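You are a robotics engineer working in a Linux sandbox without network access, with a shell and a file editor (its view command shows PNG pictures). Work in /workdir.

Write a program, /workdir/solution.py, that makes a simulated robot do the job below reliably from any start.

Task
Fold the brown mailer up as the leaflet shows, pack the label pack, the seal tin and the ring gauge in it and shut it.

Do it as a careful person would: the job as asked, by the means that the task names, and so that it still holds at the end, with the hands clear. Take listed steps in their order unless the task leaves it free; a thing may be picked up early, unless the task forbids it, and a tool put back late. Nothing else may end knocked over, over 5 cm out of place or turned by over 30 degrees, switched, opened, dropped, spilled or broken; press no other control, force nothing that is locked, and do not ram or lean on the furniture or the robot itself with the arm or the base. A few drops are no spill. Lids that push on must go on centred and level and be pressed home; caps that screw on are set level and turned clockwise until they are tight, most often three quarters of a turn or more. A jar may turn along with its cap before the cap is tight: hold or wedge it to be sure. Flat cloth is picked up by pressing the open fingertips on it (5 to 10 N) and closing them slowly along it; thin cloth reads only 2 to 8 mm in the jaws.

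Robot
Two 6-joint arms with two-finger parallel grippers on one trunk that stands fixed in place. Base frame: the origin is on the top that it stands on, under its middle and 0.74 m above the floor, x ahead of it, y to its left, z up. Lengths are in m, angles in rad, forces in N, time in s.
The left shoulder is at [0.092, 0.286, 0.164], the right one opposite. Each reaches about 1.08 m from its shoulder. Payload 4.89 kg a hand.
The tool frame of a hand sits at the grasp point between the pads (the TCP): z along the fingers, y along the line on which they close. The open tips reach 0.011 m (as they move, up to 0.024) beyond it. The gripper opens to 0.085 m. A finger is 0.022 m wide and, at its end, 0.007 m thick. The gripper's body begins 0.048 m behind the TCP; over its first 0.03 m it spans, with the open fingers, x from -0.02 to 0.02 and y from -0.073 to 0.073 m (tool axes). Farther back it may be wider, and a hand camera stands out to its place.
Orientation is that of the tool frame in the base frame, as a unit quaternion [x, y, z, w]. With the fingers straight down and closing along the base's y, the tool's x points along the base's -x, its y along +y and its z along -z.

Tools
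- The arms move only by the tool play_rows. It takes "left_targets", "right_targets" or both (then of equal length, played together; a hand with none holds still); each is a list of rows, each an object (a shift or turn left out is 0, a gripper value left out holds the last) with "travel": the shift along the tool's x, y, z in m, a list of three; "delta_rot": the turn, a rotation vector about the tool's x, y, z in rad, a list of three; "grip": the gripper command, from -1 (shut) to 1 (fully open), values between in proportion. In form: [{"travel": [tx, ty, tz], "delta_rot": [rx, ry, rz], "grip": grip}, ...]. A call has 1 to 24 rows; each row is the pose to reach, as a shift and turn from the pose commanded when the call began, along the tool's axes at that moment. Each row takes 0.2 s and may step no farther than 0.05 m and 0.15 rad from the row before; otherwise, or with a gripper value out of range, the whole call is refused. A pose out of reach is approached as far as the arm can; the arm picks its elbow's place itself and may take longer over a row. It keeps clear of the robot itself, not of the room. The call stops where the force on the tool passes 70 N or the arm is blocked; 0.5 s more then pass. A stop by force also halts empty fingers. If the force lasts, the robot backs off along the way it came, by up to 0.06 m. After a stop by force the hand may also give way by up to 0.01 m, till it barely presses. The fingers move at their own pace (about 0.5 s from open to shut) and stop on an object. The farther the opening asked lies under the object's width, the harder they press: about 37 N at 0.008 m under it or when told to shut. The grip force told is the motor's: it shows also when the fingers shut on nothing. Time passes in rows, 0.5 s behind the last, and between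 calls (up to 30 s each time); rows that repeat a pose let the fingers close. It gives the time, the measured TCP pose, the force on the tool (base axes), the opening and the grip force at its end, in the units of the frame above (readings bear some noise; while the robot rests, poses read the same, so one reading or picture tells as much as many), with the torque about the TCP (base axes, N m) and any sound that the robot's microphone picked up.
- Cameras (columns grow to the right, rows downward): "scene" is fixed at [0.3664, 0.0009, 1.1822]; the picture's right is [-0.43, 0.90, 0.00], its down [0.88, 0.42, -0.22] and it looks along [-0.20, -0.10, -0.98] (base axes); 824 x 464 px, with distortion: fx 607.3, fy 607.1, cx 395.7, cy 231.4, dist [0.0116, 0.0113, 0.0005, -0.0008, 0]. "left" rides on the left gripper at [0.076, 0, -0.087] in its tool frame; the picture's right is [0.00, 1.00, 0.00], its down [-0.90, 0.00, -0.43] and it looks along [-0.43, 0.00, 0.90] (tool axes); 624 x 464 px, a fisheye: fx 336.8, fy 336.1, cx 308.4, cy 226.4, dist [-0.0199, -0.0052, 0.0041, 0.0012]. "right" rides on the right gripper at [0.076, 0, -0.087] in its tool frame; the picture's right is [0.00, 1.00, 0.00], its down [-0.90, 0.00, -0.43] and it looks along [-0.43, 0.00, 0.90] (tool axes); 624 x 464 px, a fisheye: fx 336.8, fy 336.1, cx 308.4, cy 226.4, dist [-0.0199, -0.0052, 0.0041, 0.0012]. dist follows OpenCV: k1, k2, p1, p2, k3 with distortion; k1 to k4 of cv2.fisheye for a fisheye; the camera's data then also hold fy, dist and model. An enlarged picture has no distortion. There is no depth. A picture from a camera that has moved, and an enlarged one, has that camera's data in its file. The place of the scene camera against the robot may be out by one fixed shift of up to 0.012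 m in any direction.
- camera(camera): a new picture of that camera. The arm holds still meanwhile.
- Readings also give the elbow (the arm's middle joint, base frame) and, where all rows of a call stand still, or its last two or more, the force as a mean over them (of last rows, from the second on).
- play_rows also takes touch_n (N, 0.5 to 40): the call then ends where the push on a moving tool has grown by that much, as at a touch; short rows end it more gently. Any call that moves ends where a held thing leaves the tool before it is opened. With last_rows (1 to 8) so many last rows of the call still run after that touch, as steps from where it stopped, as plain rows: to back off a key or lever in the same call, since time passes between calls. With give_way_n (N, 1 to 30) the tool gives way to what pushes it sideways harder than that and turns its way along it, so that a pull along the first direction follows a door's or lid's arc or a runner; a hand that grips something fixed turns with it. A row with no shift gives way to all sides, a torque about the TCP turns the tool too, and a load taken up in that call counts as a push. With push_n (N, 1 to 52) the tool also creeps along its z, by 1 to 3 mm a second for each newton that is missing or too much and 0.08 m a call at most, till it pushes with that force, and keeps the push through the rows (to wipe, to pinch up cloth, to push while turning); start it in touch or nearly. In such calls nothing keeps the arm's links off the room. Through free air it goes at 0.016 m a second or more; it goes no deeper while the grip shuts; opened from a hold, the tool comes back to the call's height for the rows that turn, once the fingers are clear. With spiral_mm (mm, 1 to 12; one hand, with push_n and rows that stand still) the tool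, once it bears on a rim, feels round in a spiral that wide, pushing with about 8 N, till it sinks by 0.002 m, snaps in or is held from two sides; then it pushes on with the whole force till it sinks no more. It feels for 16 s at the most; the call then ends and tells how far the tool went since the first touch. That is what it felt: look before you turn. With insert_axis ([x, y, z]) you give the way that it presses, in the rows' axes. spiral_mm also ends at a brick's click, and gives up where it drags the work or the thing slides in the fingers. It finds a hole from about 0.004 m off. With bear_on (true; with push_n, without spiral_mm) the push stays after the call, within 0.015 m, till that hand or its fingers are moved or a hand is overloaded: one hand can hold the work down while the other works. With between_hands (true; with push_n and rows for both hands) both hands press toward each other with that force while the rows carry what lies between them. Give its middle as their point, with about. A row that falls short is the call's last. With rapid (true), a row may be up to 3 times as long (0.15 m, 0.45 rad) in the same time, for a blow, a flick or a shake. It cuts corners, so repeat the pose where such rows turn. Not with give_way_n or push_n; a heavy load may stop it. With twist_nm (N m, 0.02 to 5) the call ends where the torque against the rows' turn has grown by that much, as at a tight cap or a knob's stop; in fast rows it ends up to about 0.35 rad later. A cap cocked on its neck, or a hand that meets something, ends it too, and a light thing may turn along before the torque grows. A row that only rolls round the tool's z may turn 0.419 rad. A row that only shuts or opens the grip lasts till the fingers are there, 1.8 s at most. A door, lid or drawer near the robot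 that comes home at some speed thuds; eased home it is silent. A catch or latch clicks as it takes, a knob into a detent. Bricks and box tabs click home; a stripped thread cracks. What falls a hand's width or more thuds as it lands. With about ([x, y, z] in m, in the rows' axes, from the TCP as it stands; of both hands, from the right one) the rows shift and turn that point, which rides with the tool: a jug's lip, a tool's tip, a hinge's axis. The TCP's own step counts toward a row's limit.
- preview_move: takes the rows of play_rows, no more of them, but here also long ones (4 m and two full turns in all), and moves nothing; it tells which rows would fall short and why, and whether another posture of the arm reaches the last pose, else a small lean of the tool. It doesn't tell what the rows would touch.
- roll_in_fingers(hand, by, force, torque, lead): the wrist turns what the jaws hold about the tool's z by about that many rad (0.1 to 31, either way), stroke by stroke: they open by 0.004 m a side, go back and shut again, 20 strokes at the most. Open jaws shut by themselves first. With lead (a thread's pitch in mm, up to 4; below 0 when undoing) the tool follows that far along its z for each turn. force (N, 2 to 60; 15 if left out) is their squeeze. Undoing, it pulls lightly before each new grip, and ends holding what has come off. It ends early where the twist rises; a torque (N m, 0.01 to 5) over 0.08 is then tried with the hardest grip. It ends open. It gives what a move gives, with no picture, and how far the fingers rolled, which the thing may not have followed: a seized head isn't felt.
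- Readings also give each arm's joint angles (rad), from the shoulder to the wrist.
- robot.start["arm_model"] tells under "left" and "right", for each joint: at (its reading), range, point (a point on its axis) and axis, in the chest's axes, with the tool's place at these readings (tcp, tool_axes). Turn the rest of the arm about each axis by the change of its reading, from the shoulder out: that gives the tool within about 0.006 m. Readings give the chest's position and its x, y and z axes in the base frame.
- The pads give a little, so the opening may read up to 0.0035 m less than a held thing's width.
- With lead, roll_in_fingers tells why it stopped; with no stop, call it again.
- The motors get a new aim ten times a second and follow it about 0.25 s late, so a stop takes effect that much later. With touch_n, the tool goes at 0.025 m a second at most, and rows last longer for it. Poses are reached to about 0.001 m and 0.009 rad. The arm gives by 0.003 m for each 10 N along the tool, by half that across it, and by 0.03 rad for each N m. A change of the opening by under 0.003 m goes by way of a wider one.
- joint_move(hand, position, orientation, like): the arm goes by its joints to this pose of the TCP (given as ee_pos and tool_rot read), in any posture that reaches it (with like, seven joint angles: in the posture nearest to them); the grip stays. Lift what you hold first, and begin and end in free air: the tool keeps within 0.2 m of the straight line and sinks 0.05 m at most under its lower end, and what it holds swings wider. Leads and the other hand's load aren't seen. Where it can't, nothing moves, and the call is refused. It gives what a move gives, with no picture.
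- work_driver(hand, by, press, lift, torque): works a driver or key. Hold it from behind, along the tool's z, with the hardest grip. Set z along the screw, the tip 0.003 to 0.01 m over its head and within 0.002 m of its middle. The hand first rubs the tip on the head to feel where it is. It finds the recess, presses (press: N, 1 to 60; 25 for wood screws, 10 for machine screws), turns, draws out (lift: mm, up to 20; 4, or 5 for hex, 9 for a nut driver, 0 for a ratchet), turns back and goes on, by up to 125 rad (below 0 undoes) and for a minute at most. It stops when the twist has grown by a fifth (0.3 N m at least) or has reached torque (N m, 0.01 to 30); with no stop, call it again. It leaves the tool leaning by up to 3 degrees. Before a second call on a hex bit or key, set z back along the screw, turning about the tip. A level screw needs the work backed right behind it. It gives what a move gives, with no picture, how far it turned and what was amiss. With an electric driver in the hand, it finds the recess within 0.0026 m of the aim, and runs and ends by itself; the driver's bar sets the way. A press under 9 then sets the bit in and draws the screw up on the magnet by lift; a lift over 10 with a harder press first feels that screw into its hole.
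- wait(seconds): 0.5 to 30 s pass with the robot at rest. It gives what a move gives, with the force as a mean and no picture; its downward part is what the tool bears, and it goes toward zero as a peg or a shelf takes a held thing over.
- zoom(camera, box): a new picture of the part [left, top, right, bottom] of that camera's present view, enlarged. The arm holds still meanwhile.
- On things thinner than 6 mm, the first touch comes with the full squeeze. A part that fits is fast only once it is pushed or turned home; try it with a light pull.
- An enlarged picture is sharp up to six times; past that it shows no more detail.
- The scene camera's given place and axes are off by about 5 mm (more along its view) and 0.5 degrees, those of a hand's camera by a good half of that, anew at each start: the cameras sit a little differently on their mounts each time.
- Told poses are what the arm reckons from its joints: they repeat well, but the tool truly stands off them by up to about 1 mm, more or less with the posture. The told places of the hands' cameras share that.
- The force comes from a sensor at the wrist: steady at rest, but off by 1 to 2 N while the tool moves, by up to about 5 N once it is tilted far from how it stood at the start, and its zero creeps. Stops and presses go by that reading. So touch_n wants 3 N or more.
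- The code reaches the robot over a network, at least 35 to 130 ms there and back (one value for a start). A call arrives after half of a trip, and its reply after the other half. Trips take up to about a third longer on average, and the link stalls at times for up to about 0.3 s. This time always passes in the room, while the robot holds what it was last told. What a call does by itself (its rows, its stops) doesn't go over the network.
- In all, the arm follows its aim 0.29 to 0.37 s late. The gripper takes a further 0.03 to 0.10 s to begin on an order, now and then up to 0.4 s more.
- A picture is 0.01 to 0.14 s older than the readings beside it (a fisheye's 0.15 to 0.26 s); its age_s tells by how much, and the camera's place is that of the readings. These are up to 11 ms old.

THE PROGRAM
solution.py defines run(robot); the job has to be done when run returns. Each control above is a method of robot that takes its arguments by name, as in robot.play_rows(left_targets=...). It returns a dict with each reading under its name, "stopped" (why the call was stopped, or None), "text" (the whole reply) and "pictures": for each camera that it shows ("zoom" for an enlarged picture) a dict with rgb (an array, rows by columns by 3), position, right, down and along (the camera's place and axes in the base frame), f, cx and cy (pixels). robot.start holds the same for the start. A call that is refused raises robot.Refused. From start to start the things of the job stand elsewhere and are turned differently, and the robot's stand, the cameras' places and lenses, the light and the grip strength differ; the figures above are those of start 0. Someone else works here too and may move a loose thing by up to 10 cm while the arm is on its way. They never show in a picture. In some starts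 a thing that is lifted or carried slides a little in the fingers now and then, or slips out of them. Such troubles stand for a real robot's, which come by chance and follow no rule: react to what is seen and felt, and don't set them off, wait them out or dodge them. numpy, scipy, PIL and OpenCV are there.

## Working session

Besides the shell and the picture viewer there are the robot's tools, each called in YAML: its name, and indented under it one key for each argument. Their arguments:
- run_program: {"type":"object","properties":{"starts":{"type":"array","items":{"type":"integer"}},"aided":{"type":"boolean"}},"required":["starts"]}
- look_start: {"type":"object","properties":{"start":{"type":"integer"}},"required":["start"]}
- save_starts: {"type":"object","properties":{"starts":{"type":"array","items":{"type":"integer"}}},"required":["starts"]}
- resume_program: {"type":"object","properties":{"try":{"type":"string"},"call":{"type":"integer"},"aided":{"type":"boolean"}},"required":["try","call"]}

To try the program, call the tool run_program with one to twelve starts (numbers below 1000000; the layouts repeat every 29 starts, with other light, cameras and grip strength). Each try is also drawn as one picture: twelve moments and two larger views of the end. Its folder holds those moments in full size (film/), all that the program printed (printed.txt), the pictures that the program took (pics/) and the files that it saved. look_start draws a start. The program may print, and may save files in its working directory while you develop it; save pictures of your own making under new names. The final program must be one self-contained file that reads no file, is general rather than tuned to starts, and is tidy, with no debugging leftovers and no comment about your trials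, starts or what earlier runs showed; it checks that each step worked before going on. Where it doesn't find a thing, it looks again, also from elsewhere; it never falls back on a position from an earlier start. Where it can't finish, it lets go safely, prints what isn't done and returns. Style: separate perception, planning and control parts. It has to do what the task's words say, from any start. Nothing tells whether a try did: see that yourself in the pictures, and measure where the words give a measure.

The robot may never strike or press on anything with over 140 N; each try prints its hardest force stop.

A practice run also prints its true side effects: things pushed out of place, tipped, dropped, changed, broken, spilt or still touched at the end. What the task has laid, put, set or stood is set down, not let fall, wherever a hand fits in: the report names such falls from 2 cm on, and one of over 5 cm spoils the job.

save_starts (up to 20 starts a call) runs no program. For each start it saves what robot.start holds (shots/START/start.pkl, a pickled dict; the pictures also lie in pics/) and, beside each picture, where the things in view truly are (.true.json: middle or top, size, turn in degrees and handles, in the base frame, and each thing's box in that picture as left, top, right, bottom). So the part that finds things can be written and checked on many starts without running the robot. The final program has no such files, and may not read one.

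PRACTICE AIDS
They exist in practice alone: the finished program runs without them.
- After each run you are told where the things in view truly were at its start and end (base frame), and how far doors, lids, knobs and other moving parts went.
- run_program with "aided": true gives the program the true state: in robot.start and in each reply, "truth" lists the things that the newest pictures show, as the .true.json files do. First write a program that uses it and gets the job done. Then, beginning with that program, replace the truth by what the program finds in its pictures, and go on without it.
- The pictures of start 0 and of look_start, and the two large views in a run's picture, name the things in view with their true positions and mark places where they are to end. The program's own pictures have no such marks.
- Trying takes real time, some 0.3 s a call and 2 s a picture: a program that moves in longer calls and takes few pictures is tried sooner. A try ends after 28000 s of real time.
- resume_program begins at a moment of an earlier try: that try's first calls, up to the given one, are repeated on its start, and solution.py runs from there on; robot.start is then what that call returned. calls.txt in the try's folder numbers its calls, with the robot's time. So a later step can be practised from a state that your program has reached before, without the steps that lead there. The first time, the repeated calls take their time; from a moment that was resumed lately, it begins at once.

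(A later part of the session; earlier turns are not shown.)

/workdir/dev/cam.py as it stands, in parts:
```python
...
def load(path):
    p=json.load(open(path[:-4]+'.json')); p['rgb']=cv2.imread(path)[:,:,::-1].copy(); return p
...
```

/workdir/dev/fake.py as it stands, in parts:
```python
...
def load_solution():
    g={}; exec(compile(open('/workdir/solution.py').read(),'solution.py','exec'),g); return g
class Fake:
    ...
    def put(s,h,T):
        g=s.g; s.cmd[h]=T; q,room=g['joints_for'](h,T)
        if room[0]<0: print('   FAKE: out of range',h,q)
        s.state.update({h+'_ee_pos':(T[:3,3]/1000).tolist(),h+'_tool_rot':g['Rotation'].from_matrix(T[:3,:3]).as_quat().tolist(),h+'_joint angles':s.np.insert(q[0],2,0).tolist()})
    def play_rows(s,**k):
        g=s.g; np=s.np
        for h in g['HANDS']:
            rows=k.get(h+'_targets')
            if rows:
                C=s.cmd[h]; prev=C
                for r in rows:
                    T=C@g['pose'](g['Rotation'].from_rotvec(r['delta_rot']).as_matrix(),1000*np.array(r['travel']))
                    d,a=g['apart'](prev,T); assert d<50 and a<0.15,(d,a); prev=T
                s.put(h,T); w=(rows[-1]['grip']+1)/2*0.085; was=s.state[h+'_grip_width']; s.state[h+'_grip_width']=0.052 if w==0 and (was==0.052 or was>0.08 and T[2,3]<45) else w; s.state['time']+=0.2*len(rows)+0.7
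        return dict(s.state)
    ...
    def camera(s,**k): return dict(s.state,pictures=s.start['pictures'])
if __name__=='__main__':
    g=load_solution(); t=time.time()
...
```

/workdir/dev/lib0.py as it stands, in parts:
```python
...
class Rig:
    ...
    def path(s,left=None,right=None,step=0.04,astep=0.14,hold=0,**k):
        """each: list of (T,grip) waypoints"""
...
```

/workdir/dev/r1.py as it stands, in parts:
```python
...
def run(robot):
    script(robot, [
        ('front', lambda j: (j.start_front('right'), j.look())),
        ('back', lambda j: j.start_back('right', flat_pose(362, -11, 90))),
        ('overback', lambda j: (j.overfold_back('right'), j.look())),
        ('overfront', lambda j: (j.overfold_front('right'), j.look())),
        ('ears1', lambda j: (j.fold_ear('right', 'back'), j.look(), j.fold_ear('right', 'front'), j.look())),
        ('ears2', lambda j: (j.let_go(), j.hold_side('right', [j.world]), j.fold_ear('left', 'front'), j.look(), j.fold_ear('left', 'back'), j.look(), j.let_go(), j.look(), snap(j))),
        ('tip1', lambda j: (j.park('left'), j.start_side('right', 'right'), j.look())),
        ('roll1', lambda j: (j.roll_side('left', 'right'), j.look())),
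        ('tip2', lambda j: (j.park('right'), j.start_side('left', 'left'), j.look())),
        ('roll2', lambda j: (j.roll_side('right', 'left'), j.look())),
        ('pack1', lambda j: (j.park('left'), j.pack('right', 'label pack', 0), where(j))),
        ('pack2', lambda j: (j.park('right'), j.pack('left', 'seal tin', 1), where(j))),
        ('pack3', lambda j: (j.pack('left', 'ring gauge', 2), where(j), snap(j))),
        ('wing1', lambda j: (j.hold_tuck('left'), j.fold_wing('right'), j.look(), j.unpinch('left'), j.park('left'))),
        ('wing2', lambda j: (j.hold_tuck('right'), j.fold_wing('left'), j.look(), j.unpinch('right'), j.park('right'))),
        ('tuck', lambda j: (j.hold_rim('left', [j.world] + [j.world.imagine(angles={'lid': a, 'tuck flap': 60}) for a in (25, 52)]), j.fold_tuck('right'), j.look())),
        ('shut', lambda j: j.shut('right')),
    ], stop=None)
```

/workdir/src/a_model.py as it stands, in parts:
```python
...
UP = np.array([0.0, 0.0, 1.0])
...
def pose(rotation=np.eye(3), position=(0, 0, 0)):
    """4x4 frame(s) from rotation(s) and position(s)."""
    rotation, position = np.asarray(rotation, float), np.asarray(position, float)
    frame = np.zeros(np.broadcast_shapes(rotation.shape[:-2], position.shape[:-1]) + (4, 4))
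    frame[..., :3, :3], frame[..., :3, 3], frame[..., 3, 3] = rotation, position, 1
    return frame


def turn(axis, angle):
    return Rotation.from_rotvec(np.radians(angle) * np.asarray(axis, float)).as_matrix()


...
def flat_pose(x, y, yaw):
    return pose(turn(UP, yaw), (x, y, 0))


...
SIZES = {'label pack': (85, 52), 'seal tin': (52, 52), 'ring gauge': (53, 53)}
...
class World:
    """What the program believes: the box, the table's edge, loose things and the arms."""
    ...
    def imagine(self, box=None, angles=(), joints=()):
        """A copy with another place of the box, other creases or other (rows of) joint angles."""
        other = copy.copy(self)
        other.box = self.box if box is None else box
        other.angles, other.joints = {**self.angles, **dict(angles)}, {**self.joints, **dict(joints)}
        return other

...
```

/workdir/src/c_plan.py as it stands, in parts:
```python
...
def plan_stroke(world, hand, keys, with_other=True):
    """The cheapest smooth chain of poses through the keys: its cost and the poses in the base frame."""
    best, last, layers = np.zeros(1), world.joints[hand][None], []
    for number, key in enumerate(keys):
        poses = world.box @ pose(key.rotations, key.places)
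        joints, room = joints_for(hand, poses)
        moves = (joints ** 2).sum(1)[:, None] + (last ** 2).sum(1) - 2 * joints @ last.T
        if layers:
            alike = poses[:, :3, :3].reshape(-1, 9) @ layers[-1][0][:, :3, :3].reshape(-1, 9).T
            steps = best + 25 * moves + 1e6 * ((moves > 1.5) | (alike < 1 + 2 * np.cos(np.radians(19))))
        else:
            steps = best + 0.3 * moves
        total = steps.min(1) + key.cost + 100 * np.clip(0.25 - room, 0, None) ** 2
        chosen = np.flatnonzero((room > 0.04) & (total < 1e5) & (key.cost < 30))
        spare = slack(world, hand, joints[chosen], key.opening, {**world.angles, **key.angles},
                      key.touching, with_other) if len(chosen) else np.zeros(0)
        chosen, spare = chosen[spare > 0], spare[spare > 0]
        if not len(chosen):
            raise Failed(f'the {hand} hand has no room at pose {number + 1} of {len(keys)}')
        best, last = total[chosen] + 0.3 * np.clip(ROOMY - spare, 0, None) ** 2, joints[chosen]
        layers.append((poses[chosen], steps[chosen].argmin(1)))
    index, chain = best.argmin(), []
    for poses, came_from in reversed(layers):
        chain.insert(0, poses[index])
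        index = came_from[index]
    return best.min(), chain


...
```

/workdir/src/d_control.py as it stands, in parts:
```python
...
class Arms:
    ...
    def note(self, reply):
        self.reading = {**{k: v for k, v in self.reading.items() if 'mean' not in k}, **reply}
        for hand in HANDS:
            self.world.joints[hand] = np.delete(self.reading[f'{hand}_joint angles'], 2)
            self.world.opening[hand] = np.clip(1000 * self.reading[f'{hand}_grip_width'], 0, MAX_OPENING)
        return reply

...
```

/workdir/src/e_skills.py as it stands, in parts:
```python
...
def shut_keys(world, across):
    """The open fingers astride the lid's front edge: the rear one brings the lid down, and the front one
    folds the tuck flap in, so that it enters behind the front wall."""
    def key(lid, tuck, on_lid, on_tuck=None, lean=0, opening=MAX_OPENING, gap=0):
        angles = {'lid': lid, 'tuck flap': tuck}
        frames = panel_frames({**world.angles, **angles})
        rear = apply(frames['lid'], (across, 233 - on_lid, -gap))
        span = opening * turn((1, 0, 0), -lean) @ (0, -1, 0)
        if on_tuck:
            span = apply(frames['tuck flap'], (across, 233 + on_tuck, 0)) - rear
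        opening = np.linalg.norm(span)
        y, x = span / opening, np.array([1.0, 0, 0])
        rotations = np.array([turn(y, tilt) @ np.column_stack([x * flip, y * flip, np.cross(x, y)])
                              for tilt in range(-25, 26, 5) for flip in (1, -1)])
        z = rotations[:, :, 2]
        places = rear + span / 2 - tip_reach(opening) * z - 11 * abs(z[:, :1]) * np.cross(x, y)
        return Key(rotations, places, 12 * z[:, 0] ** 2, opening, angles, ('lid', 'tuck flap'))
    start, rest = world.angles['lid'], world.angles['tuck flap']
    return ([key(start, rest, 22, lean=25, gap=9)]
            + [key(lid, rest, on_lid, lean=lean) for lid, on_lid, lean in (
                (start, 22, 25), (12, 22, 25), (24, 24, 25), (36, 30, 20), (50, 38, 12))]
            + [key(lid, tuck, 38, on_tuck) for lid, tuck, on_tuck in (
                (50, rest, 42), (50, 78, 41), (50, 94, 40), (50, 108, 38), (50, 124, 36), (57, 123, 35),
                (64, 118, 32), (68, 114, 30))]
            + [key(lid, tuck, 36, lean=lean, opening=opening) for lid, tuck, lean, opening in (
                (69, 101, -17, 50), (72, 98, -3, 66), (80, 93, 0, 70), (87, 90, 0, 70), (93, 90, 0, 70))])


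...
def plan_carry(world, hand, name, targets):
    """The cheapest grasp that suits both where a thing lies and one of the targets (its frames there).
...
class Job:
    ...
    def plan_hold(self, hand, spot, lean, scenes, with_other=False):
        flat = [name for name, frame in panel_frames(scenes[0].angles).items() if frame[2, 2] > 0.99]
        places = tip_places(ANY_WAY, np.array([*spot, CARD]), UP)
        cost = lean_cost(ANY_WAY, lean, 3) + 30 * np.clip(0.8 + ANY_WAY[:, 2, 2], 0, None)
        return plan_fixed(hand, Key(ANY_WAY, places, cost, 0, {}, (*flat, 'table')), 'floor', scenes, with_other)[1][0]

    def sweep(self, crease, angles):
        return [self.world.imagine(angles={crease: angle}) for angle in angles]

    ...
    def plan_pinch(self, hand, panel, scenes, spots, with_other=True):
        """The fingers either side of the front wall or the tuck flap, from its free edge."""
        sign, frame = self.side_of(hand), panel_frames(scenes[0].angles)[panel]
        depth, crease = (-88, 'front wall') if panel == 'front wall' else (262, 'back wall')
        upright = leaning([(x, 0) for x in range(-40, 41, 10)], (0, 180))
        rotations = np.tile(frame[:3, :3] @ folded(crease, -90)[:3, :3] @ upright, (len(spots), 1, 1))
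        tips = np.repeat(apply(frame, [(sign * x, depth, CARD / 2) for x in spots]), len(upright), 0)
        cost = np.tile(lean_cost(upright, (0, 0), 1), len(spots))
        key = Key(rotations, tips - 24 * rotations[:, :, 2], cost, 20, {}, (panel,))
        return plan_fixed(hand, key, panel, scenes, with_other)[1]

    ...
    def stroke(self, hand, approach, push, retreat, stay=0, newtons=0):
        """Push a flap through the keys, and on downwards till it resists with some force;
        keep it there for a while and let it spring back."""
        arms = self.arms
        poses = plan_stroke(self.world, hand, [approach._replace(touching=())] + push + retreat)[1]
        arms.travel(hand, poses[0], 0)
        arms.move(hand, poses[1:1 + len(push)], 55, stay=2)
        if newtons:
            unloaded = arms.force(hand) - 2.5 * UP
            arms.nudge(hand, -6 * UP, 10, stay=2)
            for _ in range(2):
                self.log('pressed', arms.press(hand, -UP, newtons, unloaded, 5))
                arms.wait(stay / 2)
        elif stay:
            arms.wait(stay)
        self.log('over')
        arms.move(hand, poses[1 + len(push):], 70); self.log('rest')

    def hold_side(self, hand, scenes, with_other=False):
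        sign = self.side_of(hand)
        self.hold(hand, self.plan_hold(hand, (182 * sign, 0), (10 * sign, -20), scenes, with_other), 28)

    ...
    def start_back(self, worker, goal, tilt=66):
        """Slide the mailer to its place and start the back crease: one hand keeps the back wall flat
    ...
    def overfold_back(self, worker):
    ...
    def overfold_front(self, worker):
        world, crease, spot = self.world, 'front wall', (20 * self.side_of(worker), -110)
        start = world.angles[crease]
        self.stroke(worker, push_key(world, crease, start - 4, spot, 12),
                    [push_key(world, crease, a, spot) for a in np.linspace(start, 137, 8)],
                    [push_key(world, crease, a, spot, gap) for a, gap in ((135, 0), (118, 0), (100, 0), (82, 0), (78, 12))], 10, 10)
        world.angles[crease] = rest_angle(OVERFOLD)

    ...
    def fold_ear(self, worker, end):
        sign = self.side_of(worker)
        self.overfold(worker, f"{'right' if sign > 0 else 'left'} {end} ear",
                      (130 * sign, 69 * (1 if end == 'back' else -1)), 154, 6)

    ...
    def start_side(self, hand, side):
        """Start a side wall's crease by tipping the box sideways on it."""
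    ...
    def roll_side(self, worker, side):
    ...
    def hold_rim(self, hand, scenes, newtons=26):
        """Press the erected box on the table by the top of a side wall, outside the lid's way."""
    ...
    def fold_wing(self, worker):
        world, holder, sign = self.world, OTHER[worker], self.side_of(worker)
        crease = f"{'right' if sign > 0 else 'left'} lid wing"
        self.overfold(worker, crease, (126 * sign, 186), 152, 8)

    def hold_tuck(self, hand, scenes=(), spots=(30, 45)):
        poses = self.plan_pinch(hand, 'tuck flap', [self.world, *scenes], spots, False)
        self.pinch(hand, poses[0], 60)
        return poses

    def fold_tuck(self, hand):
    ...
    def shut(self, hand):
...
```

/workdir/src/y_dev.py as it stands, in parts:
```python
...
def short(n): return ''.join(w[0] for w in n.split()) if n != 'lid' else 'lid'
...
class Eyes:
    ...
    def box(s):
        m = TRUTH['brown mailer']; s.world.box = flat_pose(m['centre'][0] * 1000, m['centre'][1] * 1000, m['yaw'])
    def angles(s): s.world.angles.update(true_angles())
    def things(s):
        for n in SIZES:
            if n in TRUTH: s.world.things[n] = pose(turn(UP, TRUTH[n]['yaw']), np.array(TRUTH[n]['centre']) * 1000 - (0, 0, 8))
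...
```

View /workdir/view/a.png

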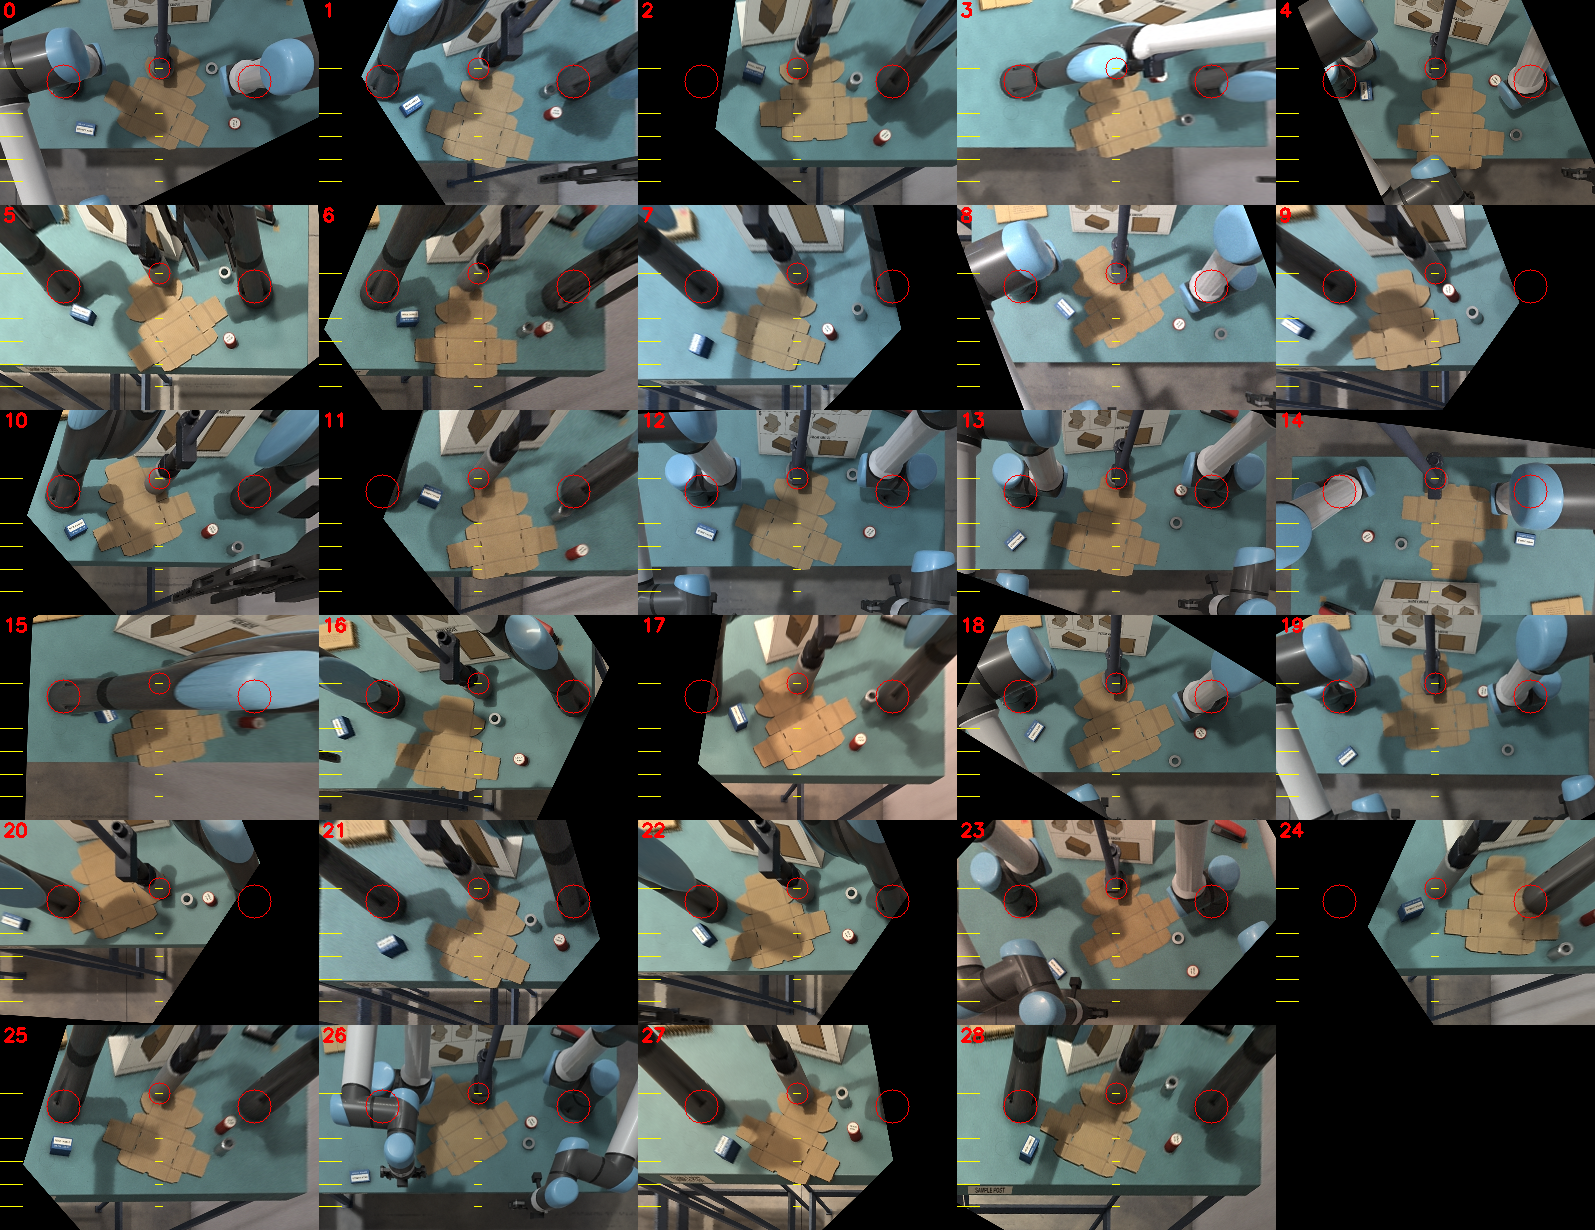

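```bash
cd /workdir
cat > dev/feas.py <<'E'
import sys,time; sys.path.insert(0,'dev')
from fake import *
import numpy as np
def test(box):
    g=load_solution(); g['FAKE']=True
    costs=[]
    ps,pf=g['plan_stroke'],g['plan_fixed']
    def wrap(f):
        def h(*a,**k):
            r=f(*a,**k); costs.append(round(r[0])); return r
        return h
    g['plan_stroke'],g['plan_fixed']=wrap(ps),wrap(pf)
    f=Fake(g,6,box); g['Job'].log=lambda *a:None; g['snap']=lambda *a:None
    def travel(s,hand,goal,opening=None):
        f.put(hand,goal); s.aim[hand]=goal
        if opening is not None: s.asked[hand]=opening; f.state[hand+'_grip_width']=opening/1000
        s.note(dict(f.state))
    g['Arms'].travel=travel
    j=g['begin'](f,box[0]+38); w=j.world; w.things={}
    B=w.box.copy(); out=[]
    def park():
        j.holding=None; j.park('left'); j.park('right')
    def step(name,fn,**ang):
        costs.clear(); park()
        try: fn(); r=''
        except g['Failed'] as e: r='X('+str(e).replace('the ','').replace('hand has no room at','').replace('pose ','')+')'
        out.append(f'{name}{costs}{r}'.replace(' ',''))
        for k,v in ang.items():
            for n in g['PANELS']:
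                if g['short'](n)==k: w.angles[n]=v
    w.angles['front wall']=64
    step('back',lambda:j.start_back('right',B),bw=26)
    step('overback',lambda:(j.hold_side('left',j.sweep('back wall',(26,90,120,146))),j.overfold_back('right')),bw=85)
    step('overfront',lambda:(j.hold_side('left',[w]),j.overfold_front('right')),fw=85)
    step('earR',lambda:(j.hold_side('left',[w]),j.fold_ear('right','back'),j.fold_ear('right','front')),lbe=90,lfe=90)
    step('earL',lambda:(j.hold_side('right',[w]),j.fold_ear('left','front'),j.fold_ear('left','back')),rbe=90,rfe=90,bw=77)
    step('tip1',lambda:j.start_side('right','right'),fw=86,row=24)
    step('roll1',lambda:j.roll_side('left','right'),row=90,rwt=84,riw=96,bw=90)
    step('tip2',lambda:j.start_side('left','left'),fw=89,low=24)
    step('roll2',lambda:j.roll_side('right','left'),low=90,lwt=84,liw=96)
    step('wingR',lambda:(j.hold_tuck('left'),j.fold_wing('right')),llw=90)
    step('wingL',lambda:(j.hold_tuck('right'),j.fold_wing('left')),rlw=90)
    rim=lambda:j.hold_rim('left',[w]+[w.imagine(angles={'lid':a,'tuck flap':60}) for a in (25,52)])
    step('tuck',lambda:(rim(),j.fold_tuck('right')),tf=60)
    step('shut',lambda:(rim(),j.shut('right')))
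    return box,' '.join(out)
if __name__=='__main__':
    from multiprocessing import Pool
    with Pool(2) as p:
        for b,r in p.imap(test,[[float(v) for v in a.split(',')] for a in sys.argv[1:]]): print(b,r,flush=True)
E
dev/B dev/r1.py; export OMP_NUM_THREADS=1 OPENBLAS_NUM_THREADS=1; time python3 dev/feas.py 335,0,90 312,0,90 312,-60,90 312,-140,90 280,0,90 212,0,90 312,0,75 212,-170,90
```

```text
[335.0, 0.0, 90.0] back[1,1,0] overback[0,23] overfront[0,12] earR[0,102,31] earL[0,30,112] tip1[1] roll1[17,0] tip2[1] roll2[17,0] wingR[0,21] wingL[1,22] tuck[1,0] shut[6,22]
[312.0, 0.0, 90.0] back[1,1,0] overback[0,23] overfront[0,12] earR[0,113,32] earL[0,31,122] tip1[1] roll1[17,1] tip2[1] roll2[17,0] wingR[0,21] wingL[1,22] tuck[1,1] shut[6,23]
[312.0, -60.0, 90.0] back[1,1,0] overback[0,35] overfront[0,12] earR[0,116,30] earL[0,29,113] tip1[1] roll1[15,1] tip2[2] roll2[19,1] wingR[1,22] wingL[1,22] tuck[1,1] shut[5,23]
[312.0, -140.0, 90.0] back[1,1,0] overback[1]X(right2of15) overfront[1,13] earR[1]X(right5of20) earL[0,28,45] tip1[1] roll1[8,0] tip2[]X(leftfrontwall) roll2[18,1] wingR[1,30] wingL[0,22] tuck[1,0] shut[5,21]
[280.0, 0.0, 90.0] back[1,2,0] overback[0,24] overfront[0,12] earR[0]X(right9of20) earL[0,34]X(left9of20) tip1[1] roll1[18,1] tip2[1] roll2[18,1] wingR[1,22] wingL[1,23] tuck[1,1] shut[6,23]
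[212.0, 0.0, 90.0] back[1,2,0] overback[1,24] overfront[1,12] earR[1]X(right9of20) earL[1,47]X(left9of20) tip1[2] roll1[]X(left2of17) tip2[1] roll2[]X(right2of17) wingR[1,25] wingL[1,25] tuck[1,1] shut[7,21]
[312.0, 0.0, 75.0] back[1,1,0] overback[0]X(right1of15) overfront[0,12] earR[0]X(right11of20) earL[0,29,57] tip1[1] roll1[16,1] tip2[2] roll2[23,1] wingR[1,22] wingL[1,21] tuck[1,1] shut[6,22]
[212.0, -170.0, 90.0] back[1,3,0] overback[1,59] overfront[1,13] earR[1]X(right2of20) earL[1,28,65] tip1[1] roll1[9,0] tip2[]X(leftfrontwall) roll2[]X(right1of17) wingR[2]X(right6of20) wingL[0,22] tuck[2,0] shut[8,22]
real	1m33.710s
user	2m33.244s
sys	0m26.861s
```

```bash
cd /workdir && cat > dev/layouts.py <<'E'
import json, numpy as np
EDGE={0:350,1:405,2:405,3:350,4:396,5:410,6:400,7:410,8:392,9:410,10:370,11:405,12:392,13:405,14:700,15:348,16:462,17:400,18:392,19:400,20:250,21:400,22:365,23:444,24:352,25:400,26:444,27:374,28:405}
def truth(s):
    T={}
    import glob
    for k in [s]+[q for q in (45,74,103) if q%29==s]:
        for c in('scene','left','right'):
            for t in json.load(open(f'/workdir/shots/{k}/pics/000_{c}.true.json'))['things']: T.setdefault(t['name'],t)
    return T
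E
cat > dev/g1.py <<'E'
import sys; sys.path.insert(0,'dev')
from fake import *; from layouts import *
def test(s):
    g=load_solution(); globals().update({k:g[k] for k in('pose','turn','UP','flat_pose','World','SIZES','Failed','plan_carry','tell','short','pose_costs','grasp_pose','shifted')})
    T=truth(s); w=World(); w.table_edge=EDGE[s]; w.box=flat_pose(min(EDGE[s]-34,385),0,90)
    for n in w.angles: w.angles[n]=0 if 'lid' in n or 'tuck' in n or n=='floor' else 90
    for n in SIZES:
        if n in T: w.things[n]=flat_pose(*np.array(T[n]['centre'][:2])*1000,T[n]['yaw'])
    w.joints={h:np.array([0,.3,1.4,1.7,1.57,0]) for h in('left','right')}
    out=[]
    for layer,n in enumerate(SIZES):
        if n not in T: continue
        targets=w.box@pose([turn(UP,90),turn(UP,270)],(0,3,3+16*layer)); o=short(n)+str(tuple(w.things[n][:2,3].astype(int).tolist()))
        for h in('left','right'):
            try: c,pick,place,gr=plan_carry(w,h,n,targets); o+=f' {h[0]}:{c:.0f}/{np.degrees(np.arccos(-gr[2,2])):.0f}'
            except Failed: o+=f' {h[0]}:X'
        out.append(o)
    return s,' | '.join(out)
if __name__=='__main__':
    from multiprocessing import Pool
    with Pool(2) as p:
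        for r in p.imap(test,range(29)): print(*r,flush=True)
E
export OMP_NUM_THREADS=1 OPENBLAS_NUM_THREADS=1; time python3 dev/g1.py
```

```text
0 lp(263, -337) l:2/15 r:3/25 | st(245, 311) l:2/25 r:1/10 | rg(6, 213) l:2/25 r:1/10
1 lp(164, -298) l:2/25 r:X | st(198, 317) l:2/30 r:1/10 | rg(98, 297) l:3/40 r:1/10
2 lp(33, -194) l:2/25 r:2/25 | st(314, 359) l:1/15 r:1/10 | rg(73, 237) l:2/30 r:1/10
3 st(40, 196) l:2/25 r:1/10 | rg(232, 312) l:2/25 r:1/10
4 lp(101, -305) l:5/25 r:X | st(58, 256) l:2/30 r:1/10 | rg(295, 348) l:1/15 r:1/10
5 lp(186, -335) l:2/15 r:7/30 | st(290, 308) l:1/15 r:1/10 | rg(-1, 285) l:2/35 r:1/10
6 lp(184, -286) l:2/25 r:3/25 | st(226, 336) l:2/25 r:1/10 | rg(229, 253) l:1/20 r:1/10
7 lp(314, -425) l:3/25 r:2/25 | st(257, 149) l:2/10 r:2/25 | rg(169, 278) l:2/30 r:1/10
8 lp(164, -237) l:6/15 r:2/25 | st(233, 259) l:2/15 r:1/10 | rg(275, 440) l:2/25 r:1/10
9 lp(243, -578) l:X r:3/25 | st(103, 82) l:1/10 r:1/10 | rg(196, 180) l:1/10 r:1/25
10 lp(216, -361) l:2/15 r:X | st(217, 239) l:1/20 r:1/10 | rg(293, 354) l:1/20 r:1/10
11 lp(91, -224) l:2/20 r:2/25 | st(331, 399) l:1/10 r:1/10 | rg(165, 331) l:2/40 r:1/10
12 lp(249, -396) l:2/15 r:8/30 | st(252, 313) l:2/25 r:1/10 | rg(3, 239) l:2/25 r:1/10
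13 lp(274, -444) l:3/20 r:2/25 | st(55, 271) l:2/35 r:1/10 | rg(196, 251) l:2/25 r:1/10
14 lp(260, 385) l:X r:3/15 | st(250, -303) l:1/10 r:2/25 | rg(281, -157) l:2/25 r:1/10
15 lp(126, -266) l:5/15 r:X | st(172, 361) l:6/40 r:1/10
16 lp(180, -611) l:X r:10/30 | st(328, 189) l:1/10 r:1/15 | rg(150, 80) l:1/10 r:1/10
17 lp(163, -274) l:10/15 r:7/30 | st(267, 246) l:1/10 r:1/10 | rg(80, 296) l:3/40 r:1/15
18 lp(219, -343) l:1/20 r:X | st(226, 381) l:2/30 r:1/10 | rg(349, 270) l:1/10 r:1/10
19 lp(323, -375) l:3/15 r:1/20 | st(34, 225) l:2/25 r:1/10 | rg(290, 333) l:1/20 r:1/10
20 lp(152, -615) l:X r:3/25 | st(58, 228) l:2/25 r:1/10 | rg(63, 136) l:2/10 r:2/25
21 lp(258, -383) l:3/20 r:10/30 | st(241, 363) l:2/25 r:1/10 | rg(155, 237) l:2/25 r:1/10
22 lp(197, -435) l:1/15 r:X | st(206, 215) l:1/15 r:1/10 | rg(26, 229) l:2/25 r:1/10
23 lp(364, -266) l:1/20 r:2/25 | st(370, 332) l:1/10 r:1/10 | rg(228, 267) l:2/25 r:1/10
24 lp(111, -127) l:2/25 r:X | st(157, 612) l:3/25 r:X | rg(299, 478) l:2/20 r:2/10
25 lp(251, -439) l:2/20 r:X | st(168, 269) l:2/25 r:1/10 | rg(259, 265) l:1/15 r:1/10
26 lp(380, -529) l:X r:2/20 | st(147, 220) l:2/25 r:1/10 | rg(239, 208) l:1/10 r:1/15
27 lp(257, -312) l:1/15 r:2/25 | st(176, 236) l:2/25 r:1/10 | rg(26, 187) l:2/15 r:1/10
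28 lp(265, -382) l:2/20 r:2/25 | st(236, 242) l:1/20 r:1/10 | rg(-5, 223) l:2/25 r:1/10
real	0m24.594s
user	0m47.069s
sys	0m0.160s
```

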